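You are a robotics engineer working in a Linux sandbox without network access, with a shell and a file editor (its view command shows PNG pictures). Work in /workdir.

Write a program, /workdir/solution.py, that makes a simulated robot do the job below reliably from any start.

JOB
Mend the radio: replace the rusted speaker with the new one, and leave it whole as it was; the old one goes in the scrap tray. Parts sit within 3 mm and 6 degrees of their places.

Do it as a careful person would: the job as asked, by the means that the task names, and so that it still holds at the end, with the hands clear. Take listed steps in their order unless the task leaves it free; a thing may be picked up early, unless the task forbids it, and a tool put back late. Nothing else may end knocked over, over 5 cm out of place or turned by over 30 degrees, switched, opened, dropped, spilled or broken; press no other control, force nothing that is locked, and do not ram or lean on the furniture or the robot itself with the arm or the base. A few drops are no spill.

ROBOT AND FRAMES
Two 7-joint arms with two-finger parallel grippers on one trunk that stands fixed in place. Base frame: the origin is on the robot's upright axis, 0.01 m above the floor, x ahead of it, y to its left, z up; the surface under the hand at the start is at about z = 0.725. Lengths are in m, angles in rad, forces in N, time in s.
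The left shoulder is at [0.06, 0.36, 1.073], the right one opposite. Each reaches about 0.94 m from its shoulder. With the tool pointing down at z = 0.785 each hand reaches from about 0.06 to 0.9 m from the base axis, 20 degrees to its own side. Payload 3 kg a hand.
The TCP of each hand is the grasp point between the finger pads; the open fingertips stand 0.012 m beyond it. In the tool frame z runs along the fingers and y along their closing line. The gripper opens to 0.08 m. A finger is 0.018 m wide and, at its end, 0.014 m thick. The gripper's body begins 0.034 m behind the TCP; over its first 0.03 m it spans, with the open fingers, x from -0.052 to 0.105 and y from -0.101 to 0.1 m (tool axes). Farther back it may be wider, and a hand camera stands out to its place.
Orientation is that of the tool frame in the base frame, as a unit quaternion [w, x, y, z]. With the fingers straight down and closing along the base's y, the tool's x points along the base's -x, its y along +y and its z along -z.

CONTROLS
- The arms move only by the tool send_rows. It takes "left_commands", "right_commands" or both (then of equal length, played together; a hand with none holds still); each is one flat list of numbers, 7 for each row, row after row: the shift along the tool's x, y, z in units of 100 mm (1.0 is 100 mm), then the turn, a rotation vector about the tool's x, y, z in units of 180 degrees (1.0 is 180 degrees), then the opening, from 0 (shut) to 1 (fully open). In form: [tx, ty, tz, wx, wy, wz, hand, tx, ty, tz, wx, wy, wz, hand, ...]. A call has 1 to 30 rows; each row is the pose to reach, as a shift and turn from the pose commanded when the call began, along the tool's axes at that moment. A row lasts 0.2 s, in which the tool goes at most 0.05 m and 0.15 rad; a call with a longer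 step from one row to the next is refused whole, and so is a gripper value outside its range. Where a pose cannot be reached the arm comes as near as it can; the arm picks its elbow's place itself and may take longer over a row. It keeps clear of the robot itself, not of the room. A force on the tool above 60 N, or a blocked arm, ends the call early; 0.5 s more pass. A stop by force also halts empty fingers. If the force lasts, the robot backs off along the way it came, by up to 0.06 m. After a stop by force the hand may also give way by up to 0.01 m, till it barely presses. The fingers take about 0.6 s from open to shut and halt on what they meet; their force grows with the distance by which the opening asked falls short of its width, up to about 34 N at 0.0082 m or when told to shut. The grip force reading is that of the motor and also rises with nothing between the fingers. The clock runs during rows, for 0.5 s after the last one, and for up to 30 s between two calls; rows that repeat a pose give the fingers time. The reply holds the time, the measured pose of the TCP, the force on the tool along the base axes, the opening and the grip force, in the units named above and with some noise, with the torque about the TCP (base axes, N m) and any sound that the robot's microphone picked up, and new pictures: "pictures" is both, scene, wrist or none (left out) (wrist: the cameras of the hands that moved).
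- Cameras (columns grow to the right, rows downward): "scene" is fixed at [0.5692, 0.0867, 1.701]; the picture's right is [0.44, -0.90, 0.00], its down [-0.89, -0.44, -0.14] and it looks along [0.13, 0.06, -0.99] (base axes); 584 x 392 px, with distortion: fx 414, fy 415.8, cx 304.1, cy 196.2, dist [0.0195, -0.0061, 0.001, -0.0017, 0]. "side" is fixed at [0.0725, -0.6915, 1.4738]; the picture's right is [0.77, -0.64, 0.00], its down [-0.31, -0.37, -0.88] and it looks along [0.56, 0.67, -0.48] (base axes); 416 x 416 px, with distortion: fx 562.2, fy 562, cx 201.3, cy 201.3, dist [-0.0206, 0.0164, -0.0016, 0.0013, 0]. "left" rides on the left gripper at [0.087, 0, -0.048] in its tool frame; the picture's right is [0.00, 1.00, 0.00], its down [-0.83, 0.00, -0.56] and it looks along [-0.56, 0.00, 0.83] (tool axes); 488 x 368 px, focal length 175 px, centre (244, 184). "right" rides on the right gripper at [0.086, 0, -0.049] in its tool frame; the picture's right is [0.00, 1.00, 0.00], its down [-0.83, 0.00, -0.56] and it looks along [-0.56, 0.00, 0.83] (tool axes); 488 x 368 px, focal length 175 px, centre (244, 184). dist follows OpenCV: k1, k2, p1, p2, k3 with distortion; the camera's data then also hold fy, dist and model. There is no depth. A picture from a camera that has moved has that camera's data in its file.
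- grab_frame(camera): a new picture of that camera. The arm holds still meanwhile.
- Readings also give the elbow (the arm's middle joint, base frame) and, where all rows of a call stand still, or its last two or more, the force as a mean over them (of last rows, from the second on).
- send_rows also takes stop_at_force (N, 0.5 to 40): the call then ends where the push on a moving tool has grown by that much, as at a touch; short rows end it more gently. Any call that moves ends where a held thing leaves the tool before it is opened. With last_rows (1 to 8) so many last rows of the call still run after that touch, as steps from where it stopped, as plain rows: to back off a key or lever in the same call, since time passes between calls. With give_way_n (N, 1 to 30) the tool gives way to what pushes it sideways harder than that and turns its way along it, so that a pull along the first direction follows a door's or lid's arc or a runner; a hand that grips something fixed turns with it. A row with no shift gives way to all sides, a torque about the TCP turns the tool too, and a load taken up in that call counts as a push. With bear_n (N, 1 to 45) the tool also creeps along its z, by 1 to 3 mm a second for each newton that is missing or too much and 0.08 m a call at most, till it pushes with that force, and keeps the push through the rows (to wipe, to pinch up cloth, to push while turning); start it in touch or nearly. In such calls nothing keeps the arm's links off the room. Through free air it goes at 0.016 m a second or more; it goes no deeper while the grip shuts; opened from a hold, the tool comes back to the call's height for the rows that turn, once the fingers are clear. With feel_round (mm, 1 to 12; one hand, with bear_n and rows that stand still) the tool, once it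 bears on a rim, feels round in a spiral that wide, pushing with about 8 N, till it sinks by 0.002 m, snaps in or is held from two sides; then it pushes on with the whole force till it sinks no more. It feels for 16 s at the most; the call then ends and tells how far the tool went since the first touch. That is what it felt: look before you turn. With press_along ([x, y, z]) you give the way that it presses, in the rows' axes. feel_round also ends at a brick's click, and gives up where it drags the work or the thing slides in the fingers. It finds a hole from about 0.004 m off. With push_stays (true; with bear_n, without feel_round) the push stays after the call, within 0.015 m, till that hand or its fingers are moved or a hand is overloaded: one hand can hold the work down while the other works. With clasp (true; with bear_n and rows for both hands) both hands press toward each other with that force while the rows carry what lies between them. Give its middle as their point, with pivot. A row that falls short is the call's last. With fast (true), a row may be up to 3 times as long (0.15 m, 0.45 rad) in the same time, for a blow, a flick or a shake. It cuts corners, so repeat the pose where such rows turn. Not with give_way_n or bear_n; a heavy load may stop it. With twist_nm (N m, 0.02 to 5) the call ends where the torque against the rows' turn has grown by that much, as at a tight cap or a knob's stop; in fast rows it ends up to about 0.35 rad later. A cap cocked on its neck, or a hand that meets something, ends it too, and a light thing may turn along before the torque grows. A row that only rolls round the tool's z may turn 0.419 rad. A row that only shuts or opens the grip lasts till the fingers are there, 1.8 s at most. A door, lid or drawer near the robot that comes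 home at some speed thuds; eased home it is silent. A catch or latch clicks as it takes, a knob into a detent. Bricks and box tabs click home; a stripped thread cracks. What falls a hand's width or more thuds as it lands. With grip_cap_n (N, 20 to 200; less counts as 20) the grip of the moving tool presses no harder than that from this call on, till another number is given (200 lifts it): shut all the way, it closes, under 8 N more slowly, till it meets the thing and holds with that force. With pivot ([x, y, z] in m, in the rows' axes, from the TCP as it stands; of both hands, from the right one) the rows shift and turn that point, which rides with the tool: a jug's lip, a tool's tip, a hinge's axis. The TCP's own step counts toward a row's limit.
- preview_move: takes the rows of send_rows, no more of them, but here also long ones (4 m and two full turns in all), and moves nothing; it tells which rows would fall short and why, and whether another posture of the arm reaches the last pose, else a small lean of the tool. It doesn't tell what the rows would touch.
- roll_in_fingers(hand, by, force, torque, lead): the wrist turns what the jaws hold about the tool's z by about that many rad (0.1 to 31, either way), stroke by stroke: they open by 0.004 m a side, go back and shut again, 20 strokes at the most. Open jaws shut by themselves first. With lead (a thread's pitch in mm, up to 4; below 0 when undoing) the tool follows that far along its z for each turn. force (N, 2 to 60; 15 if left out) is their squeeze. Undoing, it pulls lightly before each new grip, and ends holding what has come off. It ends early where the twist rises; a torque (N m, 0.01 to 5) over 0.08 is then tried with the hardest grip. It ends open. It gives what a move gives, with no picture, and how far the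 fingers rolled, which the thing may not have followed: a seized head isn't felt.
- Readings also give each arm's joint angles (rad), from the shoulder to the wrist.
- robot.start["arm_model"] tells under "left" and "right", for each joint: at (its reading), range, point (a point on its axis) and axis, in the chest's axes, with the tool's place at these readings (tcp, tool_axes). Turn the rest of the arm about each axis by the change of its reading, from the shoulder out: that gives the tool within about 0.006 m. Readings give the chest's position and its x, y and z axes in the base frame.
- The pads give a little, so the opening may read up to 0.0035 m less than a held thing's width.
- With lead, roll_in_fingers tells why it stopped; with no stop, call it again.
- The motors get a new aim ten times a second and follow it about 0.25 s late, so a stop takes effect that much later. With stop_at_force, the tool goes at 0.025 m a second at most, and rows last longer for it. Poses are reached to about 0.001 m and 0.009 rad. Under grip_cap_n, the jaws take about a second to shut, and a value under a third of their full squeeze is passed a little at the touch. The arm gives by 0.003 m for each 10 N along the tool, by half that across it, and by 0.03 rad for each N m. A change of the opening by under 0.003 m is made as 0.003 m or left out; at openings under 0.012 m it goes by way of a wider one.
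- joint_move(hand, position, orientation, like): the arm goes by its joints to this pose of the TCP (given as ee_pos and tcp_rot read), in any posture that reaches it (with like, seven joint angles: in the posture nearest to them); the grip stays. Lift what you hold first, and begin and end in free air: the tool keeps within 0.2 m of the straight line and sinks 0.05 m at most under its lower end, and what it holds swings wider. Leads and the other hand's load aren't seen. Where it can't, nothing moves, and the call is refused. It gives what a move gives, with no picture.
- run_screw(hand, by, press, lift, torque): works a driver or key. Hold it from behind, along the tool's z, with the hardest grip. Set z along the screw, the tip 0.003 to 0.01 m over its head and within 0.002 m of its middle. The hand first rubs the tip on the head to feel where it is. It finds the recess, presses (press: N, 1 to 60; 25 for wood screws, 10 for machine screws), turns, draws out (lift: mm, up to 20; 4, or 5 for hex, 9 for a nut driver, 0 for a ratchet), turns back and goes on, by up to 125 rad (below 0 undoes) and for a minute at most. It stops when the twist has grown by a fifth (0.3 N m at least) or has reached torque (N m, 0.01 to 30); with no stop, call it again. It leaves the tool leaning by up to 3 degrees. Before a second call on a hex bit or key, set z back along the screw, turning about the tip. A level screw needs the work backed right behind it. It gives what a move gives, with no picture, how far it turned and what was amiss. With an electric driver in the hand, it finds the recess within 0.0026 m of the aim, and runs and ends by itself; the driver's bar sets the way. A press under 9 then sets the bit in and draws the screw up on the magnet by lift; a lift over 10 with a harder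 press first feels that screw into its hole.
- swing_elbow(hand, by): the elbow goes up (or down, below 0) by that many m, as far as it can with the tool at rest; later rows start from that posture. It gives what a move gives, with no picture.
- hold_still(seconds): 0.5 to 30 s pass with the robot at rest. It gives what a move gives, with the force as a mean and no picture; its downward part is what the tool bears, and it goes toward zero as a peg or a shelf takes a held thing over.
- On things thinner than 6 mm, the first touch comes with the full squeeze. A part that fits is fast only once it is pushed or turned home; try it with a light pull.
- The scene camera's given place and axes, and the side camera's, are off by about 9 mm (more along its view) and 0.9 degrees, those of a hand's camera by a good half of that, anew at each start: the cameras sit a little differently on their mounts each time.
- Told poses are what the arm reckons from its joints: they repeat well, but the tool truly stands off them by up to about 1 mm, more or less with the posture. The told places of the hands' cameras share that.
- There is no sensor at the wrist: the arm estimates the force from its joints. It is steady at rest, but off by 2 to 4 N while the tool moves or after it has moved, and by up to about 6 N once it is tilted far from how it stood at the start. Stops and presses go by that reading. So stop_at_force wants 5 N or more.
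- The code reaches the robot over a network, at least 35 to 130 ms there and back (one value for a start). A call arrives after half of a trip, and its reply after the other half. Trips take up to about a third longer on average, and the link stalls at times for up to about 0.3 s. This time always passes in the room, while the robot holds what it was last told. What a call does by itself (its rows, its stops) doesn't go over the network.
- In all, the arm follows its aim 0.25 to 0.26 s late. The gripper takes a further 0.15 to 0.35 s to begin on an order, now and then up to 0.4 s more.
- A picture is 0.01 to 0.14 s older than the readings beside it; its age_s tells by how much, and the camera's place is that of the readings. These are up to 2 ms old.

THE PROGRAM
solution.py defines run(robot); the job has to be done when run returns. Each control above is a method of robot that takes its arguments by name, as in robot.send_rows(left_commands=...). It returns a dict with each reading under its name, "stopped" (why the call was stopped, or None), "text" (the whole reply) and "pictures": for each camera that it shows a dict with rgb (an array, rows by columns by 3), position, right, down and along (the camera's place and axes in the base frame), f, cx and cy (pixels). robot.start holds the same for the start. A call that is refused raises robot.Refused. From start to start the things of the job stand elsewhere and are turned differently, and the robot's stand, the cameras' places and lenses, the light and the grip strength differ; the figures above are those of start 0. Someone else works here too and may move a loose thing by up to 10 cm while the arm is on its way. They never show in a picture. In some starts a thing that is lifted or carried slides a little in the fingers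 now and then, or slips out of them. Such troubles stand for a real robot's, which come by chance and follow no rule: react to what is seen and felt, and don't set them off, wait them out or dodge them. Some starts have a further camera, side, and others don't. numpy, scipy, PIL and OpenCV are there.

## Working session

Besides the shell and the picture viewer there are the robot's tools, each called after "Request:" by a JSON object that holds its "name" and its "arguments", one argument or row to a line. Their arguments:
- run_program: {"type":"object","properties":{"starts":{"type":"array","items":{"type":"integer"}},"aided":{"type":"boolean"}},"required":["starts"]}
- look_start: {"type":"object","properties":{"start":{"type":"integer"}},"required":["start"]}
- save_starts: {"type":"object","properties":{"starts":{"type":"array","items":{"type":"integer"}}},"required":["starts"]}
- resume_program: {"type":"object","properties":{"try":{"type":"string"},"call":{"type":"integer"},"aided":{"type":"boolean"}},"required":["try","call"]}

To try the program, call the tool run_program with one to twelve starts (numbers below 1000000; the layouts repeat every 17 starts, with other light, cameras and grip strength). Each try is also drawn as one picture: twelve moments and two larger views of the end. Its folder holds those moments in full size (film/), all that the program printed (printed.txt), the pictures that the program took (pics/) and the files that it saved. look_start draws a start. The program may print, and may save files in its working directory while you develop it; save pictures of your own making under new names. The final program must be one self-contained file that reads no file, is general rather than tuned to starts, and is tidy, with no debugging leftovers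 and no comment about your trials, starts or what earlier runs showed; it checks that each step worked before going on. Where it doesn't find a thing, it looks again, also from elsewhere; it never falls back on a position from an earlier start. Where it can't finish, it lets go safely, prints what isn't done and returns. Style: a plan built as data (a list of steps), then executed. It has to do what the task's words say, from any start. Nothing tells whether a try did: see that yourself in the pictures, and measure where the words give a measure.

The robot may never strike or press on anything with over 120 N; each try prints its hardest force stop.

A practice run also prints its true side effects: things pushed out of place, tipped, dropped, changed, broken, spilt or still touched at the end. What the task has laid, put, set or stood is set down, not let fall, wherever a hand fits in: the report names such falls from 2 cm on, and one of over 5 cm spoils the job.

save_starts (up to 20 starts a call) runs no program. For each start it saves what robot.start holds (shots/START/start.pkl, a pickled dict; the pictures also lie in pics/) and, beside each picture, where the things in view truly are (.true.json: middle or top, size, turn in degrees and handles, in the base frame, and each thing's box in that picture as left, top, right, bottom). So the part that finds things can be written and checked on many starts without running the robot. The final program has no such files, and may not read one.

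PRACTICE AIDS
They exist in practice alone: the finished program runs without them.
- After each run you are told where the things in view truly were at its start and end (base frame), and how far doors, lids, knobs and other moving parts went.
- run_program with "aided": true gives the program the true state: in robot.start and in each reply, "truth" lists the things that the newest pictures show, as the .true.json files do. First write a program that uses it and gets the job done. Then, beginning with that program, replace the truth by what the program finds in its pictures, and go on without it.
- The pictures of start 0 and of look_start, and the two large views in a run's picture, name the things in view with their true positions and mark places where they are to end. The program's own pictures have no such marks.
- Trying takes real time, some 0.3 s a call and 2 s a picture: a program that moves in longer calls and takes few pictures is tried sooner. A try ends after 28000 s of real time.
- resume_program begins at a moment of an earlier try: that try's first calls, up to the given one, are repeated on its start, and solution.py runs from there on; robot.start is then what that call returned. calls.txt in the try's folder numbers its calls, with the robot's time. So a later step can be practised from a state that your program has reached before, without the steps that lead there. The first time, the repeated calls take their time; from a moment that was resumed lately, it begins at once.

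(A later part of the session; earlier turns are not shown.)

```bash
cd /workdir && wc -l src/*.py && cat src/f_job.py
```

```text
  217 src/a_geom.py
  103 src/b_shapes.py
  277 src/c_vision.py
  131 src/d_arm.py
  390 src/e_bench.py
  153 src/e_search.py
   67 src/e_spinch.py
  677 src/f_job.py
 2015 total
# ---------------------------------------------------------------- the job

WRIST = 125  # how far the tool may yaw either way
NUDGES = [(0, 0), (0, 0), (0, 0), (1, 0), (-1, 0), (0, 1), (0, -1), (2, 0), (-2, 0),
          (1, 1), (-1, -1), (1, -1), (-1, 1)]

Hold = namedtuple('Hold', 'arm tool width')  # the tool's pose in the frame of a thing's place


def tool_for(thing, grip, pose=None):
    """The tool's pose for a grip on a thing, as it lies or at another pose."""
    height = grip.floor * thing.scale + 1 + fingertip_depth(grip.lean)
    place = thing.pose if pose is None else pose
    return place @ at(0, grip.y * thing.scale, height) @ pointing_down(grip.yaw, grip.lean)


def hold_for(arm, thing, grip):
    return Hold(arm, tool_for(thing, grip, np.eye(4)), grip.width * thing.scale)


def laid(thing, most=1):
    """The pose in which a held thing meets a floor: as nearly upright as the hand allows, or less."""
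    tool = inv(thing.offset)
    hand = hand_points(thing.carrier.width + 20)
    for share in np.linspace(most, 0, 16):
        pose = between(swing(tool[:3, 2] + 1e-6, (0, 0, -1)), np.eye(4), share)
        pose = at(*-(pose @ thing.middle)[:2, 3] + thing.middle[:2, 3]) @ pose
        lowest = thing.moved_to(pose).points[:, 2].min()
        under = lowest - (carry(pose @ tool, hand)[:, 2] - 4 * (hand[:, 2] < -30)).min()
        if under < 9:
            break
    return raised(pose, max(under, 0) - lowest)


class Job(Bench):
    def __init__(self, robot):
        super().__init__(robot)
        self.first_views = []
        self.misses = Counter()

    # -- choosing places and grips

    def grips_of(self, thing):
        return [RADIO_GRIP] if thing is self.radio else PARTS[thing.name].grips

    def clash(self, tool, opening, obstacles):
        """How much of a hand would be among the obstacles."""
        points = carry(tool, hand_points(opening))
        heights = obstacles[self.cells(points)]
        return np.maximum(self.table + heights + 4 * (heights > 0) - points[:, 2], 0).sum()

    def free_places(self, thing, holds, near, spare, margin, ignore=(), turn=0):
        """Poses on bare table, nearest first, at which these holds on a thing have the reach and the room."""
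        obstacles = self.obstacles(thing, *ignore)
        room = np.minimum(self.room(obstacles == 0), self.room(self.table_top()) - 25)
        yaw = yaw_of(self.things['holder'].pose) + turn
        wrist = wrap(yaw + yaw_of(holds[0].tool))
        yaw += np.clip(wrist, -WRIST, WRIST) - wrist
        footprint = thing.moved_to(at(yaw=yaw)).points[:, :2]
        spots = self.AREA[::2, ::2][room[::2, ::2] > margin]
        spots = spots[room[self.cells(spots[:, None] + footprint)].min(1) > margin]
        obstacles = widen(obstacles, 1)
        for x, y in spots[np.argsort(norm(spots - near, axis=1))]:
            pose = at(x, y, self.table, yaw)
            if all(arm.spare_reach(pose @ tool) > spare and not self.clash(pose @ tool, width + 20, obstacles)
                   for arm, tool, width in holds):
                yield pose

    def best_place(self, thing, holds, near, ignore=(), turns=(0,)):
        """A free place, well within reach and with room round it if there is one."""
        return next((place for turn in turns for spare, margin in ((70, 24), (45, 22), (25, 20), (12, 10))
                     for place in self.free_places(thing, holds, near, spare, margin, ignore, turn)), None)

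    def choose_grip(self, thing):
        """An arm and a grip for a thing: the left hand's plain grip, if that has the reach and the room."""
        if thing.carrier:
            return self.left, self.grips_of(thing)[0]
        turns = sorted(range(-90, 91, 15), key=abs) if thing.shape.round else (0, 180, -180)
        leans = (0,) if thing is self.radio else (0, 10, -10, 17, -20, 22, 27)
        obstacles, options = self.obstacles(thing), []
        for lean, arm, turn, grip in itertools.product(leans, (self.left, self.right), turns, self.grips_of(thing)):
            grip = grip._replace(yaw=grip.yaw + turn, lean=lean)
            tool = tool_for(thing, grip)
            spare = arm.spare_reach(tool)
            if spare > 3 and abs(yaw_of(thing.pose) + grip.yaw) < WRIST:
                cost = 2 * self.clash(tool, self.opening_for(thing, grip), obstacles) + max(0, 18 - spare)
                options.append((cost, arm, grip))
        if not options:
            raise Trouble(f'no hand can get at the {thing.name}')
        return min(options, key=lambda option: option[0])[1:]

    def opening_for(self, thing, grip):
        width = grip.width * thing.scale
        if thing.shape.round and thing.carrier is self.radio:
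            return width / 2 + LEDGE_DISTANCE * thing.scale - 14
        return width + 15

    # -- handling

    def locate(self, thing, view):
        """Updates a resting thing, and the radio if it lies in that; tells whether it was near its place."""
        outer, before = thing.carrier or thing, thing.pose
        if not self.track(outer, view):
            self.lose(outer, f'the {outer.name} is not where it was')
        if apart(before, thing.pose)[0] > 15:
            return False
        if thing.carrier and thing.name not in self.snapped and not self.track(thing, view, 3):
            self.lose(thing, f'the {thing.name} is not in its seat')
        return True

    def still_there(self, thing, view):
        others = self.others(thing) + view.hands
        return quality(refine(view, thing, others, thing.pose, (0.7, 0.7, 0.3, 0, 0, 0.5))) > 0.8

    def inspect(self, thing):
        middle = (thing.pose @ at(z=thing.shape.high[2] / 2))[:3, 3]
        if thing.carrier:
            middle = (self.radio.pose @ at(0, 5, 35))[:3, 3]
        return self.locate(thing, self.look_at(self.left, middle, 140, yaw_of(self.radio.pose), 82))

    def poise(self, arm, thing, grip):
        """Brings the open fingertips to just above a thing."""
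        side = (0, 0.7, -0.7)[self.misses['grasp', thing.name] % 3]
        depth = (thing.shape.high[2] - grip.floor) * thing.scale + 3
        goal = raised(tool_for(thing, grip), depth) @ at(y=side)
        arm.move(raised(goal, arm.aim[2, 3] - goal[2, 3]))
        if arm.move(goal, step=5, touch=9):
            self.lose(thing, f'the hand met something above the {thing.name}')
        arm.settle(goal, 0.5 if thing.shape.round and thing.carrier else 0.9)
        return depth

    def grasp(self, arm, thing, grip, depth):
        """Lowers the poised fingers round a thing and shuts them; gives its pose in the tool's frame."""
        goal = tool_for(thing, grip)
        thing.touch()
        if arm.rise(-depth, step=3, touch=7):
            if arm.pose[2, 3] > goal[2, 3] + 2.5:
                self.misses['grasp', thing.name] += 1
                self.lose(thing, f'a finger met something beside the {thing.name}')
            arm.rise(0.7)
        if not arm.shut_on(grip.width * thing.scale, 2.5):
            self.lose(thing, f'the fingers missed the {thing.name}')
        thing.askew, thing.fallen = arm is self.right or grip != self.grips_of(thing)[0], False
        x, _, z, _, pitch, _ = steps_of(inv(arm.pose) @ goal)
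        return motion([x, 0, z, 0, pitch, 0]) @ inv(tool_for(thing, grip, np.eye(4)))

    def lift(self, arm):
        """Draws a held thing straight up, clear of what it lay in."""
        load = carry(inv(arm.pose), self.held_by(arm).points)
        height = self.clearing(arm.pose, load, self.relief(self.standing()))
        arm.rise(max(height - arm.pose[2, 3], 8), step=5, rest=1)

    def pick_up(self, thing):
        for _ in range(4):
            if thing.shape.round:
                thing.put(at(*thing.pose[:3, 3], yaw_of(self.radio.pose)), thing.carrier)
            arm, grip = self.choose_grip(thing)
            self.stand_by(self.other(arm))
            self.travel(arm, raised(tool_for(thing, grip), 70), self.opening_for(thing, grip))
            if not self.locate(thing, self.look(arm)):
                continue
            depth = self.poise(arm, thing, grip)
            if self.still_there(thing, self.look(arm)):
                thing.carrier, thing.offset = arm, self.grasp(arm, thing, grip, depth)
                return self.lift(arm)
        raise Trouble(f'the {thing.name} keeps moving')

    def fetch(self, thing):
        """Gets a thing squarely into the left hand's plain grip, laying it down in between if need be."""
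        for _ in range(4):
            if not isinstance(thing.carrier, Arm):
                self.pick_up(thing)
            if not thing.askew:
                return
            self.park(thing)
        raise Trouble(f'the {thing.name} cannot be gripped squarely')

    def let_go(self, arm, pose, carrier=None):
        thing = self.held_by(arm)
        thing.put(pose, carrier)
        thing.touch()
        arm.open_to(self.opening_for(thing, self.grips_of(thing)[0]) if carrier else arm.width + 16)
        arm.advance(-45, step=8)

    def set_down(self, thing, place, lie):
        """Puts a held thing down on the table or the tray's floor; gives a picture of it."""
        arm, offset, width = thing.carrier, thing.offset, thing.carrier.width
        goal = place @ lie @ inv(offset)
        self.travel(arm, raised(goal, HEADROOM + 4))
        arm.rise(-HEADROOM - 11, step=4, touch=7)
        early = arm.pose[2, 3] > goal[2, 3] + 7
        self.let_go(arm, at(*(arm.pose - goal)[:2, 3]) @ place)
        view = self.look(arm)
        if not self.still_there(thing, view) and arm.shut_on(width, 2):
            thing.carrier, thing.offset, thing.askew = arm, offset, True
            raise Trouble(f'the {thing.name} clings to a finger')
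        if early:
            self.bare[self.cells(thing.points)] = False
            self.lose(thing, f'the {thing.name} came to rest too high')
        return view

    def park(self, thing):
        """Lays a held thing upright on the table where the left hand can take it again."""
        near = self.places.get(thing.name, thing.pose)[:2, 3]
        if tilt_of(thing.offset) < 180 - FROM_BELOW:
            self.hand_over(thing)
        arm, lie = thing.carrier, laid(thing)
        holds = [Hold(arm, lie @ inv(thing.offset), arm.width), hold_for(self.left, thing, self.grips_of(thing)[0])]
        place = self.best_place(thing, holds, near, turns=(0, 45, -45, 90, -90, 135, -135, 180))
        if place is None:
            raise Trouble(f'there is no room for the {thing.name}')
        view = self.set_down(thing, place, lie)
        if tilt_of(lie) > 5:
            self.inspect(thing)
        else:
            self.locate(thing, view)

    def lower_into(self, thing, place, entry, pitch=0):
        """Lowers a held thing between its guides, one end first with a pitch; tells whether it got down."""
        arm = thing.carrier
        nudge = np.multiply(NUDGES[self.misses['fit', thing.name] % len(NUDGES)], 0.9)
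        goal = place @ inv(thing.offset) @ at(*nudge)
        start = raised(goal, entry + 3) @ motion([0, 0, 0, 0, pitch, 0])
        arm.move(raised(start, 8))
        if not arm.move(start, step=4, touch=7):
            arm.settle(start, 0.5)
            arm.move(raised(goal, -1), step=2.5, touch=7)
        self.radio.touch()
        gap = (thing.points - thing.moved_to(place).points)[:, 2].max()
        if gap < (2 if thing is self.radio else 2.7) or thing.name in self.snapped:
            return True
        self.misses['fit', thing.name] += 1
        arm.rise(entry + 10, step=5)
        return False

    def bear_down(self, arm, force):
        """Presses harder and harder with touching fingers, up to a force or until a snap fit gives."""
        snapped = self.snapped
        for _ in range(12):
            if norm(arm.force) > force - 3 or self.snapped != snapped:
                break
            arm.strain(force)

    def touch_down(self, arm, goal):
        """Sets the fingertips on a surface at about the goal."""
        if not arm.move(raised(goal, 8), step=5, touch=9):
            arm.settle(raised(goal, 8), 1)
        if not arm.rise(-18, step=3, touch=7) or abs(arm.pose[2, 3] - goal[2, 3]) > 4:
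            raise Trouble('the radio is not as high as it should be there')

    def pull_off(self, thing):
        """Undoes a snap fit: one hand holds the radio down, the other pulls the part."""
        radio, snap = self.radio, PARTS[thing.name].snap
        puller, holder = (self.left, self.right)[::1 if snap.puller == 'left' else -1]
        self.inspect(radio)
        self.travel(self.left, raised(self.two_hand_tools(thing, radio.pose)[self.left], 40))
        tools = self.two_hand_tools(thing, radio.pose)
        self.travel(holder, raised(tools[holder], 40), snap.down.width * radio.scale)
        self.travel(puller, raised(tools[puller], 40), self.opening_for(thing, snap.pull))
        self.touch_down(holder, tools[holder])
        offset = self.grasp(puller, thing, snap.pull, self.poise(puller, thing, snap.pull))
        idle, gripped = puller.force[2], puller.pose
        while thing.name in self.snapped:
            pull, risen = idle - puller.force[2], puller.pose[2, 3] > gripped[2, 3] + 7
            if risen and pull < 4:
                self.count_snaps(-1)
            elif risen or pull > 48:
                puller.move(gripped, step=2)
                raise Trouble(f'the {thing.name} does not come off')
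            else:
                self.bear_down(holder, min(1.5 * pull + 16, 55))
                puller.strain(idle - pull - 7)
        thing.carrier, thing.offset = puller, offset
        puller.move(raised(gripped, puller.pose[2, 3] - gripped[2, 3]), step=4)
        holder.move(tools[holder], raised(tools[holder], 30), step=6)
        self.stand_by(holder)
        self.lift(puller)

    def two_hand_tools(self, thing, pose):
        """Where each hand goes to pull a part off the radio at that pose."""
        snap = PARTS[thing.name].snap
        puller, holder = (self.left, self.right)[::1 if snap.puller == 'left' else -1]
        gap = (PARTS[thing.name].home[0] + snap.pull.y - snap.down.y) * (1 - thing.scale)
        return {puller: tool_for(thing, snap.pull, pose @ self.home(thing.name)),
                holder: tool_for(self.radio, snap.down, pose @ at(y=-gap))}

    def press_home(self, thing):
        """Presses a part that rests on its catch until it snaps in."""
        arm, part = self.left, PARTS[thing.name]
        y = 0 if thing.name != 'clip' else part.grips[0].y
        top = 1e3 - cast(np.array([0, y, 1e3]), np.array([[0, 0, -1]]), [Thing(part.shape, np.eye(4))])[0][0]
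        goal = tool_for(thing, Grip(y, top, 0, -90, 0))
        self.travel(arm, raised(goal, 40), 0)
        self.touch_down(arm, goal)
        if thing.name not in self.snapped:
            self.bear_down(arm, 54)
< truncated lines 307-350 >
....AREA - middle[:2], axis=2) < 19
        shift = at(*self.AREA[near][higher[near].argmin()] - middle[:2])
        steps = np.array(list(itertools.product(*[range(-16, 17, 4)] * 2, range(-120, 121, 15), (0, 20, -20))))
        tools = np.array([at(*middle + (x, y, 0)) @ pointing_down(yaw, lean) for x, y, yaw, lean in steps])
        own = free_travel(tools, hand_points(0), [thing])
        room = np.minimum(*(free_travel(ends, hand_points(0), self.surroundings(thing), 1.2) - own
                            for ends in (tools, shift @ tools)))
        cost = norm(steps * (1, 1, 0.02, 0.4), axis=1) - 5 * np.minimum(room, 2) + 999 * (arm.spare_reach(tools) < 8)
        self.travel(arm, tools[cost.argmin()] @ at(z=own[cost.argmin()] - 50), 0)
        if arm.advance(60, step=5, touch=6):
            arm.move(shift @ arm.aim, step=3, touch=14)
        arm.rise(60, step=8)

    def hand_over(self, thing):
        """Rights a thing that is held upside down by passing it to the other hand."""
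        giver = thing.carrier
        taker, held = self.other(giver), inv(thing.offset)
        meeting = at(*self.radio.pose[:2, 3], self.table + 190)
        facing = {arm: meeting @ motion([0, 0, 0, -90 * arm.sign, 0, 0]) for arm in (giver, taker)}

        def cost(option):
            pinch, pose = option
            return pinch.cost + 0.2 * max(apart(facing[arm] @ pointing_down(), pose @ tool)[1]
                                          for arm, tool in ((giver, held), (taker, pinch.tool)))

        ways = pinches(thing.moved_to(np.eye(4)), giver.hand(held), -100)[:30]
        if not ways:
            raise Trouble(f'the {thing.name} cannot be handed over')
        poses = facing[taker] @ lattice(None, None, None, None, None, (180, 15))
        pinch, pose = min(itertools.product(ways, poses), key=cost)
        pinch = pinch._replace(tool=pose @ pinch.tool)
        self.clear_hands()
        giver.move(pose @ held @ at(z=-100), pose @ held, step=30)
        giver.settle(pose @ held, 0.7)
        taker.move(pinch.tool @ at(z=-140), pinch.tool @ at(z=-35), opening=pinch.opening)
        try:
            self.close_on(taker, thing, pinch)
            giver.open_to(giver.width + 16)
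        finally:
            giver.advance(-140, step=15)
        self.clear_hands()

    def scrapped(self, thing):
        points = carry(inv(self.tray.pose), thing.points)
        return (thing.name == 'old speaker' and not thing.carrier and points[:, 2].mean() < TRAY_RIM
                and np.all(np.abs(points[:, :2]) < self.tray.shape.high[:2]))

    def rests_well(self, thing):
        """Tells whether a thing that was found lies upright on the table or in its seat, and notes that."""
        seat = self.things['holder'].pose if thing is self.radio else self.radio.pose @ self.home(thing.name)
        x, y, z, *_ = steps_of(inv(seat) @ thing.pose)
        turn = 0 if thing.shape.round else wrap(yaw_of(thing.pose) - yaw_of(seat))
        lowest, highest = np.sort(carry(thing.frame, thing.shape.corner * (1, 1, 0))[:, 2])[[0, -1]]
        if highest - lowest < 2.5 and np.all(np.abs([x, y, z, turn]) < (2.2, 2.2, 3, 3)):
            thing.put(level(thing.pose, seat[2, 3]), None if thing is self.radio else self.radio)
        elif thing.pose[2, 2] > 0 and highest < self.table + 4:
            thing.put(level(thing.pose, self.table))
        else:
            return False
        return True

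    def retrieve(self, thing, overviews=()):
        """Finds a lost thing and, unless it rests well, takes it as it lies and lays it on the table."""
        for _ in range(4):
            self.find(thing, overviews)
            way = None if self.rests_well(thing) else self.choose_pinch(thing)
            if self.rests_well(thing) or self.scrapped(thing) and not (way and thing.fallen):
                thing.lost = False
                return
            if way:
                arm, pinch = way
                self.misses['pinch', thing.name] += 1
                thing.fallen = False
                self.stand_by(self.other(arm))
                self.travel(arm, pinch.tool @ at(z=-55), pinch.opening)
                self.close_on(arm, thing, pinch)
                self.lift(arm)
                return None if thing.name == 'old speaker' else self.park(thing)
            self.drag_free(thing)
            overviews = ()
        raise Trouble(f'no hand can get at the {thing.name}')

    def gather(self):
        """Gets back whatever is lost, with empty hands."""
        for thing in self.things.values():
            if thing.lost:
                self.empty_hands()
                if thing is self.tray:
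                    self.find_tray(self.lookouts(thing.pose[:2, 3]))
                else:
                    self.retrieve(thing)

    def empty_hands(self):
        for arm in (self.left, self.right):
            if self.held_by(arm):
                self.park(self.held_by(arm))

    # -- the steps of the plan

    def survey(self):
        """Finds the radio, the tray, the new speaker and the free parts of the table."""
        self.stand_by(self.right)
        self.look(self.left)
        self.look(self.right)
        self.things = {}
        views = list(self.lookouts())
        self.measure_table()
        self.things['radio'] = self.radio = radio = self.find_radio(views)
        self.first_views = self.measure_radio([(-70, 62), (0, 60), (0, 88)])
        self.things['holder'] = Thing(HOLDER, radio.pose, radio.scale, 'holder')
        self.find_tray(views)
        for name, part in PARTS.items():
            self.things[name] = Thing(part.shape, self.home(name), radio.scale, name)
            self.things[name].carrier = radio
        self.things['new speaker'].put(at(z=self.table))
        self.retrieve(self.things['new speaker'], views)

    def choose_places(self):
        """Keeps a place for the radio where both hands reach it, and one for the battery."""
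        radio, battery, speaker = (self.things[name] for name in ('radio', 'battery', 'new speaker'))
        on_radio = [hold_for(self.right, radio, PARTS[name].snap.down) for name in ('clip', 'chassis')]
        on_radio.append(hold_for(self.left, radio, RADIO_GRIP))
        on_battery = [hold_for(self.right, battery, PARTS['battery'].snap.pull),
                      hold_for(self.left, battery, PARTS['battery'].grips[0])]
        spots = self.free_places(radio, on_radio, radio.pose[:2, 3], 45, 28, [speaker])
        for place, ignore in itertools.product(itertools.islice(spots, 0, 40, 4), ([], [speaker])):
            self.places = {'radio': place}
            beside = self.best_place(battery, on_battery, place[:2, 3], ignore)
            if beside is not None:
                self.places['battery'] = beside
                return
        raise Trouble('there is no room to work on the table')

    def make_handy(self, name):
        """Moves a loose part that is in the way, or that the left hand can't take plainly."""
        thing = self.things[name]
        if not thing.carrier:
            crowded = widen(self.obstacles(thing), 3)[self.cells(thing.points)].any()
            kept, self.places = self.places, {}
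            arm, grip = self.choose_grip(thing)
            try:
                if crowded or arm is self.right or grip.lean:
                    self.pick_up(thing)
            finally:
                self.places = kept
        if thing.carrier:
            self.park(thing)

    def radio_to_work_place(self):
        radio = self.radio
        if not radio.carrier and max(apart(radio.pose, self.places['radio'])) > 12:
            self.pick_up(radio)
        if radio.carrier:
            self.locate(radio, self.set_down(radio, self.places['radio'], laid(radio)))

    def measure_again(self):
        """Views of the radio from all sides give a better size for it and its parts."""
        radio, holder = self.radio, self.things['holder']
        self.measure_radio([(-90, 60), (0, 88), (0, 50), (70, 62)])
        for name in PARTS:
            thing = self.things[name]
            thing.scale, thing.sightings = radio.scale, []
            if thing.carrier:
                thing.offset = self.home(name)
        at_first = radio.moved_to(holder.pose)
        for view in self.first_views:
            self.track(at_first, view, 3)
        holder.scale = radio.scale
        holder.put(at_first.pose)

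    def take_out(self, name):
        thing = self.things[name]
        if name in self.snapped:
            self.pull_off(thing)
        elif thing.carrier is self.radio:
            self.pick_up(thing)
        if thing.carrier:
            self.park(thing)
        self.places.pop(name, None)

    def scrap(self, name):
        thing, arm = self.things[name], self.left
        if not self.scrapped(thing):
            if thing.carrier is not arm:
                self.fetch(thing)
            lie = laid(thing, most=0)
            floor = at(*self.tray.pose[:2, 3], self.table + TRAY_FLOOR, -yaw_of(lie @ inv(thing.offset)))
            self.travel(arm, raised(floor, TRAY_RIM + 10) @ lie @ inv(thing.offset))
            self.check_tray(self.look(arm))
            view = self.set_down(thing, floor, lie)
            self.check_tray(view)
            self.locate(thing, view)
        if not self.scrapped(thing):
            self.lose(thing, f'the {name} is not in the tray')

    def seat(self, name):
        """Where a part is to go: its place in the radio, shifted with the part that it fits over."""
        part, shift = PARTS[name], (0, 0)
        if part.hugs:
            shift = np.clip((self.things[part.base].offset - self.home(part.base))[:2, 3], -1.3, 1.3)
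        return self.radio.pose @ at(*shift) @ self.home(name)

    def insert(self, thing):
        part, radio, arm = PARTS[thing.name], self.radio, self.left
        for tries in range(1, 7):
            self.fetch(thing)
            height = max((62 - part.home[1]) * radio.scale, 20) + 6
            self.travel(arm, raised(self.seat(thing.name), height) @ inv(thing.offset))
            view = self.look(arm)
            self.track_held(arm, view)
            if self.locate(radio, view) and not thing.askew:
                if part.hugs and tries > 1:
                    self.things[part.base].sightings = []
                    self.track(self.things[part.base], view, 2)
                if self.lower_into(thing, self.seat(thing.name), part.entry * radio.scale):
                    return self.let_go(arm, self.seat(thing.name), radio)
                thing.askew = tries % 2 == 0
        if part.base:
            self.things[part.base].lost = True
        raise Trouble(f'the {thing.name} does not go in')

    def put_in(self, name):
        thing, part = self.things[name], PARTS[name]
        if part.base:
            self.put_in(part.base)
        if thing.carrier is not self.radio or thing.fallen:
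            self.insert(thing)
            if not (self.inspect(thing) or self.inspect(thing)):
                raise Trouble('the radio keeps moving')
        if part.snap and name not in self.snapped:
            self.press_home(thing)
            if name not in self.snapped:
                self.pick_up(thing)
                raise Trouble(f'the {name} does not snap in')
        if part.snap:
            thing.offset = self.home(name)

    def radio_to_holder(self):
        radio, arm, place = self.radio, self.left, self.things['holder'].pose
        for tries in range(1, 7):
            if not radio.carrier and max(apart(radio.pose, place)) < 3:
                return
            self.fetch(radio)
            self.travel(arm, raised(place, 14 + HEADROOM) @ inv(radio.offset))
            self.track_held(arm, self.look(arm))
            if radio.askew:
                continue
            if self.lower_into(radio, place, 14 * radio.scale + 1, pitch=4):
                self.let_go(arm, place)
                self.inspect(radio)
            radio.askew = tries % 2 == 0
        raise Trouble('the radio does not go into its holder')

    def clear_hands(self):
        for arm in (self.right, self.left):
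            self.stand_by(arm)

    def release(self, arm):
        """Lowers whatever is between the shut fingers until it rests, and leaves it there."""
        if arm.opening == 0 and arm.width > 1:
            arm.open_to(0)
        if arm.opening == 0 and arm.width > 1:
            arm.rise(self.table - arm.aim[2, 3], step=5, touch=7)
            arm.open_to(arm.width + 8)

    def let_go_of_all(self):
        for arm in (self.left, self.right):
            self.release(arm)

    def recover(self):
        """After trouble: notes what has left the fingers, and gets the hands without a load clear."""
        free = [arm for arm in (self.left, self.right) if not (arm.load and self.held_by(arm))]
        for name, thing in self.things.items():
            if name in self.snapped:
                free += [thing.carrier] * (isinstance(thing.carrier, Arm) and thing.carrier not in free)
                thing.put(self.radio.pose @ self.home(name), self.radio)
                thing.lost = thing.fallen = False
            elif thing.carrier in free:
                thing.put(thing.pose)
                thing.lost = thing.fallen = True
                self.radio.touch()
        for arm in free:
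            self.release(arm)
        for arm in free:
            if arm.aim[2, 3] < self.table + 120:
                arm.rise(min(self.table + 120 - arm.aim[2, 3], 80), step=10)


STACK = ['clip', 'battery', 'chassis', 'can', 'board', 'ring']
PLAN = [
    (Job.survey,),
    (Job.choose_places,),
    (Job.make_handy, 'new speaker'),
    (Job.radio_to_work_place,),
    (Job.measure_again,),
    *[(Job.take_out, name) for name in STACK],
    (Job.scrap, 'old speaker'),
    (Job.put_in, 'new speaker'),
    *[(Job.put_in, name) for name in reversed(STACK)],
    (Job.radio_to_holder,),
    (Job.clear_hands,),
]


def describe(step):
    return ' '.join([step[0].__name__.replace('_', ' '), *step[1:]])


def attempt(job, step, tries=10):
    """Does a step, mending what goes wrong on the way; tells whether that worked."""
    for count in range(tries):
        try:
            if count:
                job.recover()
                if count % 3 == 0:
                    job.clear_hands()
                job.gather()
            step[0](job, *step[1:])
            return True
        except (Trouble, job.robot.Refused) as trouble:
            print(f'{describe(step)}: {trouble}')
    return False


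def give_up(job):
    for action in (job.recover, job.empty_hands, job.recover, job.let_go_of_all, job.clear_hands):
        with suppress(Trouble, job.robot.Refused):
            action()


def run(robot):
    job = Job(robot)
    for index, step in enumerate(PLAN):
        if not attempt(job, step):
            give_up(job)
            print('Not done: ' + ', '.join(map(describe, PLAN[index:])))
            return
    print('The radio is mended.')
```

```bash
cd /workdir && cat src/e_bench.py
```

```text
# ---------------------------------------------------------------- the bench as seen

HEADROOM = 12  # what is carried stays this far above what it passes over


def widen(heights, cells):
    return cv2.dilate(heights, np.ones((2 * cells + 1,) * 2))


class Bench:
    """What lies where, and the ways of finding that out."""

    CELL = 4
    AREA = np.stack(np.meshgrid(np.arange(300, 1100, CELL), np.arange(-600, 1000, CELL),
                                indexing='ij'), -1)

    def __init__(self, robot):
        self.robot = robot
        self.left, self.right = Arm(robot, 'left', self.hear), Arm(robot, 'right', self.hear)
        self.table = TABLE_HEIGHT
        self.bare = np.zeros(self.AREA.shape[:2], bool)
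        self.things = {}
        self.places = {}  # kept free for these things
        self.random = np.random.default_rng(0)
        self.snapped = SNAP_FITS
        self.radio = self.tray = None

    # -- the model

    def home(self, name):
        """The pose of a part in the radio's frame."""
        return at(0, *np.multiply(PARTS[name].home, self.radio.scale))

    def assembly(self, names):
        """The shape of the housing with these parts in it."""
        solids = list(HOUSING.solids)
        for name in names:
            shift = [0, *PARTS[name].home]
            solids += [solid._replace(low=solid.low + shift, high=solid.high + shift)
                       for solid in PARTS[name].shape.solids]
        return Shape(*solids)

    def count_snaps(self, change):
        self.snapped = SNAP_FITS[:max(len(self.snapped) + change, 0)]
        self.radio.shape = self.assembly(self.snapped)

    def hear(self, text):
        """A snap fit snaps as it shuts and pops as it opens."""
        for sound in re.findall('snap|pop', ''.join(re.findall('heard.*', text))):
            self.count_snaps(1 if sound == 'snap' else -1)

    def whole(self, thing):
        """A thing as it looks with the loose parts that lie in it."""
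        if thing is not self.radio or 'chassis' in self.snapped:
            return thing
        names = [name for name in PARTS if self.things[name].carrier is thing]
        return Thing(self.assembly(names), thing.pose, thing.scale, thing.name)

    def others(self, *left_out):
        return [thing for thing in self.things.values()
                if thing not in left_out and thing.name not in self.snapped]

    def standing(self, *left_out):
        """The things on the table, without those left out and whatever rides on them or an arm."""
        away = [*left_out, self.held_by(self.left), self.held_by(self.right)]
        return [thing for thing in self.others(*away) if not (thing.carrier and thing.carrier in away)]

    def other(self, arm):
        return self.right if arm is self.left else self.left

    def held_by(self, arm):
        return next((thing for thing in self.things.values() if thing.carrier is arm), None)

    def lose(self, thing, why):
        """Gives up on where a loose thing was thought to be."""
        thing.lost = True
        raise Trouble(why)

    def cells(self, points):
        index = np.round((points[..., :2] - self.AREA[0, 0]) / self.CELL).astype(int)
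        return tuple(np.moveaxis(np.clip(index, 0, np.array(self.bare.shape) - 1), -1, 0))

    def plane(self, height=0):
        return np.dstack([self.AREA, np.full(self.bare.shape, self.table + height)])

    def relief(self, things):
        """A map of how high these things stand above the table."""
        heights = np.zeros(self.bare.shape, np.float32)
        blocks = [carry(thing.frame, corners_of(solid)) for thing in things
                  for solid in thing.shape.solids]
        for corners in sorted(blocks, key=lambda corners: corners[:, 2].max()):
            hull = cv2.convexHull(np.int32(np.transpose(self.cells(corners)[::-1])))
            cv2.fillConvexPoly(heights, hull, corners[:, 2].max() - self.table)
        return heights

    def blobs(self, mask, smallest):
        """The connected areas of a map that cover so many square millimetres, largest first."""
        _, labels, stats, _ = cv2.connectedComponentsWithStats(np.uint8(mask))
        areas = stats[:, cv2.CC_STAT_AREA] * self.CELL ** 2
        return [self.AREA[labels == k] for k in np.argsort(-areas) if k and areas[k] >= smallest]

    def table_top(self):
        hull = cv2.convexHull(np.int32(np.transpose(self.cells(self.blobs(self.bare, 0)[0])[::-1])))
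        return cv2.fillConvexPoly(np.zeros(self.bare.shape, np.uint8), hull, 1)

    def room(self, free):
        """A map of how far it is to the nearest place that isn't free."""
        return self.CELL * cv2.distanceTransform(np.uint8(free), cv2.DIST_L2, 5)

    def obstacles(self, *left_out):
        """A map of heights that also counts the places kept free, and takes unknown things as steep."""
        kept = [self.things[name].moved_to(pose) for name, pose in self.places.items()
                if self.things[name] not in left_out]
        known = widen(self.relief(self.standing()), 3) > 0
        unknown = ~self.bare & ~known & (self.table_top().cumsum(0) > 2)
        guess = 1.5 * self.room(unknown) + 10 * unknown
        return np.maximum(self.relief(self.standing(*left_out) + kept), np.float32(guess))

    # -- getting about

    def clearing(self, tools, points, heights):
        """For each tool pose: the height at which these points on the tool pass over a map of heights."""
        swept = carry(tools, points)
        lack = widen(heights, 4)[self.cells(swept)] + self.table + HEADROOM - swept[..., 2]
        return tools[..., 2, 3] + lack.max(-1)

    def low_way(self, arm, straight):
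        """The way for a load: bent round high things and the table's edge, and close over the rest."""
        held = self.held_by(arm)
        load = carry(inv(arm.pose), held.points)
        bulges = lattice((150, 30), (150, 30), None, None, None, None)[:, None] - np.eye(4)
        ways = straight + np.sin(np.linspace(0, np.pi, len(straight)))[:, None, None] * bulges
        least = self.clearing(ways, np.concatenate([hand_points(arm.width), load]), self.obstacles(held))
        least[:, [0, -1]] = np.maximum(least[:, [0, -1]], straight[[0, -1], 2, 3])
        strides = norm(np.gradient(ways[..., :2, 3], axis=1), axis=2)
        gone = strides.cumsum(1)
        ways[..., 2, 3] = (least[:, None] - np.abs(gone[:, None] - gone[..., None])).max(2)
        brink = np.clip(50 - self.room(self.table_top()), 0, 40)[self.cells(carry(ways, load))].max(2)
        risk = ways[..., 2, 3] - self.table - 15 + 3 * brink + 50 * np.maximum(10 - arm.spare_reach(ways), 0)
        return ways[(strides * risk).sum(1).argmin()]

    def travel(self, arm, goal, opening=None):
        """Takes a hand to a pose, over whatever stands between."""
        if abs(arm.joints[0]) > 1.9:
            self.stand_by(arm)
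        if abs(yaw_of(goal) - yaw_of(arm.aim)) > 170:
            self.travel(arm, arm.within_reach(at(*arm.aim[:2, 3], self.table + 110) @ pointing_down()))
        distance, angle = apart(arm.aim, goal)
        shares = np.linspace(0, 1, int(max(distance / 18, angle / 7)) + 2)
        straight = np.array([between(arm.aim, goal, share) for share in shares])
        if self.held_by(arm):
            arm.move(*self.low_way(arm, straight), goal, step=30, rest=1)
        else:
            points = hand_points(max(arm.width, opening or 0))
            cruise = self.clearing(straight, points, self.relief(self.standing())).max() + 10
            up, over = (raised(pose, max(cruise - pose[2, 3], 0)) for pose in (arm.aim, goal))
            arm.move(up, over, goal, opening=opening, rest=1)
        if apart(arm.pose, goal)[0] > 4:
            arm.aim = arm.pose
            arm.move(goal, rest=1)

    def stand_by(self, arm):
        goal = at(620, 480 * arm.sign, self.table + 220) @ pointing_down(-45 * arm.sign)
        if apart(arm.aim, goal)[0] > 20:
            arm.move(raised(arm.aim, max(0, self.table + 140 - arm.aim[2, 3])), goal)
            with suppress(self.robot.Refused):
                arm.unwind()

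    def look(self, arm):
        reply = self.robot.grab_frame(camera=arm.side)
        picture = reply['pictures'][arm.side]
        self.hear(reply['text'])
        if not arm.lens:
            self.measure_lens(arm, picture)
        view = View(picture, arm.lens)
        other = self.other(arm)
        view.hands = arm.hand(view.tool) + other.hand(other.pose)
        view.width = arm.width
        self.bare |= view.colour_at('table', self.plane()) == 1
        return view

    def look_at(self, arm, target, distance, yaw=0, elevation=88):
        """A picture from that far off the target, looking toward yaw and down by the elevation.

        Where the arm doesn't reach that far, it looks less steeply.
        """
        for down in range(elevation, 49, -2):
            tool = pointing_down(yaw, CAMERA_ELEVATION - down)
            eye = target - (at(yaw=yaw) @ motion([0, 0, 0, 0, down, 0]))[:3, 0] * distance
            goal = at(*eye - tool[:3, :3] @ CAMERA_PLACE) @ tool
            if arm.spare_reach(goal) > 25:
                break
        self.stand_by(self.other(arm))
        self.travel(arm, arm.within_reach(goal), None if self.held_by(arm) else 80)
        return self.look(arm)

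    # -- calibration

    def measure_lens(self, arm, picture):
        """Finds from the fingers in its picture how a camera sits, and what it shows as white."""
        lens = Lens(inv(arm.pose) @ told_pose(picture))
        view, edges = View(picture, lens), finger_outline(arm.width)
        frames = lattice((15, 1), (15, 1), (27, 1.5), None, None, None) @ inv(lens.mount)
        frame = frames[view.edge_score(frames, edges).argmax()]
        steps, (share,) = fit([(view, edges)], lambda steps: [motion(steps) @ frame],
                              (3, 3, 3, 0, 0.5, 0.5))
        if share < 0.6:
            raise Trouble(f'the {arm.side} fingers do not show in their camera')
        lens.error = inv(motion(steps) @ frame @ lens.mount)
        spots = [(9, side * (arm.width / 2 + y), z) for side in (1, -1) for y, z in FINGER_WHITE]
        columns, rows = np.round(view.project(carry(view.tool, np.array(spots)))).astype(int).T
        lens.white = np.median(picture['rgb'][rows, columns], 0)
        arm.lens = lens

    def measure_table(self):
        """Finds the table's height by touching a bare place of it."""
        arm = self.left
        merit = np.minimum(self.room(self.bare), 80) - 0.1 * norm(self.AREA - LOOKOUTS.mean(0) + (80, 0), axis=2)
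        x, y = self.AREA.reshape(-1, 2)[merit.argmax()]
        above = at(x, y, self.table + 45) @ pointing_down()
        arm.move(raised(above, 150), raised(above, 50), opening=0)
        if arm.move(above, step=5, touch=9) or not arm.rise(-60, step=4, touch=7):
            raise Trouble('the table is not where it seemed')
        self.table = arm.pose[2, 3] - fingertip_depth(0)
        arm.rise(150)

    def measure_radio(self, directions):
        """Fits the radio's pose and size, and the left camera's seat, to views from all round."""
        radio, lens, views = self.radio, self.left.lens, []
        for yaw, elevation in directions:
            middle = (radio.pose @ at(0, 10, 40))[:3, 3]
            view = self.look_at(self.left, middle, 150, yaw_of(radio.pose) + yaw, elevation)
            views.append(view)
        poses = radio.pose @ lattice((9, 1), (9, 1), None, None, None, (3, 1.5))
        trials = [Thing(radio.shape, radio.pose, radio.scale * k) for k in (0.94, 0.97, 1, 1.03, 1.06)]
        merit = [sum(scores(view, trial, view.hands, poses) for view in views) for trial in trials]
        size, place = np.unravel_index(np.argmax(merit), np.shape(merit))
        radio.scale = trials[size].scale
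        radio.put(poses[place])

        def to_cameras(steps):
            error = lens.error @ motion(steps[:6])
            frame = radio.pose @ motion(steps[6:12]) @ np.diag([radio.scale + steps[12]] * 3 + [1])
            return ([inv(view.told @ error) @ frame for view in views]
                    + [inv(lens.mount @ error)] * len(views))

        for _ in range(2):
            holder = self.things.get('holder') or Thing(HOLDER, radio.pose, radio.scale)
            radio.sightings = [(view, outline(radio, view.eye, [holder, *view.hands])) for view in views]
            fingers = [(view, finger_outline(view.width)) for view in views]
            steps, shares = fit(radio.sightings + fingers, to_cameras,
                                (2, 2, 2, 0.7, 0.7, 0.7, 3, 3, 0, 0, 0, 2, 0.03))
            lens.error = lens.error @ motion(steps[:6])
            radio.put(radio.pose @ motion(steps[6:12]))
            radio.scale += steps[12]
        if np.mean(shares[:len(views)]) < 0.45:
            raise Trouble('the radio does not look as it should')
        return views

    # -- finding things

    def spot(self, thing, view, poses):
        """The best match of a thing in a picture among widely spread poses, or None."""
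        others = [other for other in self.others(thing) if other.carrier is not thing] + view.hands
        thing, found = self.whole(thing), []
        above = thing.moved_to(np.eye(4))
        spots = patches(above, np.array([0, 0, 1e4]))
        merit = np.concatenate([view.colour_score(inv(view.camera) @ some @ above.frame, spots)
                                for some in np.array_split(poses, len(poses) // 4000 + 1)])
        near = lattice((8, 1.6), (8, 1.6), None, None, None, None if thing.shape.round else (8, 2))
        while len(found) < 6 and merit.max(initial=0) > 0.35:
            pose = poses[merit.argmax()]
            found.append(match(view, thing.moved_to(pose), others, pose, near, (3, 3, 1, 0, 0, 3)))
            alike = (norm(poses[:, :3, 3] - pose[:3, 3], axis=1) < 20) & (poses[:, :3, 1] @ pose[:3, 1] > 0.9)
            merit[alike] = 0
        return max((one for one in found if quality(one) > 1.38), key=quality, default=None)

    def likely_poses(self, view, colour, height, yaws, floor=0):
        """Upright poses wherever that colour shows at that height over the table."""
        shows = view.colour_at(colour, self.plane(height)) * self.table_top() == 1
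        shows &= norm(self.AREA - view.eye[:2], axis=2) < 1.3 * (view.eye[2] - self.table)
        steps = [(x, y, self.table + floor, 0, 0, yaw)
                 for x, y in self.AREA[::2, ::2][shows[::2, ::2]] for yaw in yaws]
        return motion(steps) if steps else np.zeros((0, 4, 4))

    def find_radio(self, views):
        """Looks closely wherever the clip's orange shows beside the holder's blue."""
        merit = 1
        for colour, height in (('blue', 8), ('orange', 62)):
            shows = sum(view.colour_at(colour, self.plane(height)) == 1 for view in views)
            merit = merit * cv2.GaussianBlur(np.float32(shows), (0, 0), 10)
        for yaw in (0, -40, 0):
            x, y = self.AREA.reshape(-1, 2)[merit.argmax()]
            view = self.look_at(self.left, np.array([x, y, self.table + 40]), 210, yaw, 68)
            poses = self.likely_poses(view, 'orange', 62, range(0, 360, 10), HOLDER_FLOOR) @ at(y=-35)
            trials = [Thing(self.assembly(self.snapped), np.eye(4), size, 'radio') for size in np.arange(0.86, 1.15, 0.04)]
            found = [(one, trial) for trial in trials for one in [self.spot(trial, view, poses)] if one]
            if found:
                one, trial = max(found, key=lambda pair: quality(pair[0]))
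                return trial.moved_to(level(one.pose, self.table + HOLDER_FLOOR))
            if yaw:
                merit[norm(self.AREA - (x, y), axis=2) < 100] = 0
        raise Trouble('the radio is not to be seen')

    def find_tray(self, views):
        """Notes where the tray is, by the first picture that shows it whole."""
        for view in views:
            red = np.uint8(view.colour_at('red', self.plane(TRAY_RIM)) == 1)
            for blob in self.blobs(cv2.morphologyEx(red, cv2.MORPH_CLOSE, np.ones((3, 3))), 4000):
                (x, y), sides, yaw = cv2.minAreaRect(np.float32(blob))
                if min(sides) > 65 and max(sides) < 150:
                    shape = tray_shape(*np.divide(sides, 2) + 2)
                    self.things['tray'] = self.tray = Thing(shape, at(x, y, self.table, yaw), name='tray')
                    return
        raise Trouble('the scrap tray is not to be seen')

    def lookouts(self, near=None):
        """Views from above: first of a place, then of the table round it."""
        places = LOOKOUTS if near is None else [near, *sorted(LOOKOUTS, key=lambda place: norm(place - near))]
        for x, y in places:
            yield self.look_at(self.left, np.array([x, y, self.table]), 260, elevation=74)

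    def check_tray(self, view):
        spots = patches(self.tray, view.eye, self.others(self.tray) + view.hands)
        if view.colour_score(inv(view.camera) @ self.tray.frame, spots) < 0.6:
            self.lose(self.tray, 'the scrap tray is not where it was')

    def search_places(self, thing, overviews):
        """Where to look for a thing: where it was last, then what stands out in views from above."""
        if not overviews:
            yield (thing.pose @ thing.middle)[:3, 3]
        yield from Search(self, thing, overviews or list(self.lookouts())).places(LOOKOUTS.mean(0), 600)

    def find(self, thing, overviews=()):
        """Finds how a thing lies, wherever and whichever way up, from three sides."""
        for place in self.search_places(thing, overviews):
            for _ in range(2):
                place = np.array([*place[:2], self.table + 20])
                views = [self.look_at(self.left, place, 180, yaw, elevation)
                         for yaw, elevation in ((-55, 62), (0, 86), (55, 62))]
                if not (self.radio.lost or self.radio.carrier):
                    self.track(self.radio, views[1])
                pose = Search(self, thing, views).best_lie(place)
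                if pose is None:
                    break
                before, place = place, (pose @ thing.middle)[:3, 3]
                if norm((place - before)[:2]) < 60:
                    turned = thing.shape.symmetric and pose[:3, 1] @ thing.pose[:3, 1] < 0
                    thing.put(pose @ at(yaw=180 * turned))
                    return thing.touch()
        raise Trouble(f'the {thing.name} is not to be seen')

    def track(self, thing, view, leeway=12):
        """Updates the pose of a resting thing from a picture; tells whether it was there."""
        others = self.others(thing) + view.hands
        turn = None if thing.shape.round else (leeway / 2, 1.5)
        spread = (3, 3, 0.15, 0, 0, 0 if thing.shape.round else 3)
        found = match(view, thing, others, thing.pose,
                      lattice((leeway, 1.5), (leeway, 1.5), None, None, None, turn), spread, 3)
        if quality(found) < 1.6 and not thing.carrier:
            poses = thing.pose @ lattice((112, 8), (112, 8), None, None, None, turn and (30, 10))
            free = self.relief(self.standing(thing))[self.cells(poses[:, :3, 3])] == 0
            moved = self.spot(thing, view, poses[free])
            if moved and quality(moved) > quality(found) + 0.1:
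                found, thing.sightings = moved, []
        if thing.sightings:
            unmoved = refine(view, thing, others, thing.pose, spread, thing.sightings)
            if believable(unmoved) and unmoved.edges > found.edges - 0.2:
                found = unmoved
            else:
                thing.sightings = []
        if not believable(found):
            return False
        found = refine(view, thing.moved_to(found.pose), others, found.pose, spread, thing.sightings)
        thing.sightings = [found.sighting, *thing.sightings[:2]]
        thing.put(raised(found.pose, thing.pose[2, 3] - found.pose[2, 3]), thing.carrier)
        return True

    def track_held(self, arm, view):
        """Updates how a thing lies in the fingers from a picture, and notes whether it slid."""
        thing = self.held_by(arm)
        seen, others = thing.moved_to(view.tool @ thing.offset), self.standing() + view.hands
        found = refine(view, seen, others, view.tool, (0.4, 0.4, 0.2, 0.1, 0.15, 0.4))
        slid = match(view, seen, others, view.tool,
                     lattice((12, 1.2), None, (12, 1.2), None, (20, 2), None), (1, 0.3, 1, 0.2, 2, 0.5))
        if slid.edges > found.edges + 0.15 and max(apart(slid.pose, seen.pose)) > 1.5:
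            found, thing.askew = slid, True
        thing.offset = inv(view.tool) @ found.pose
```

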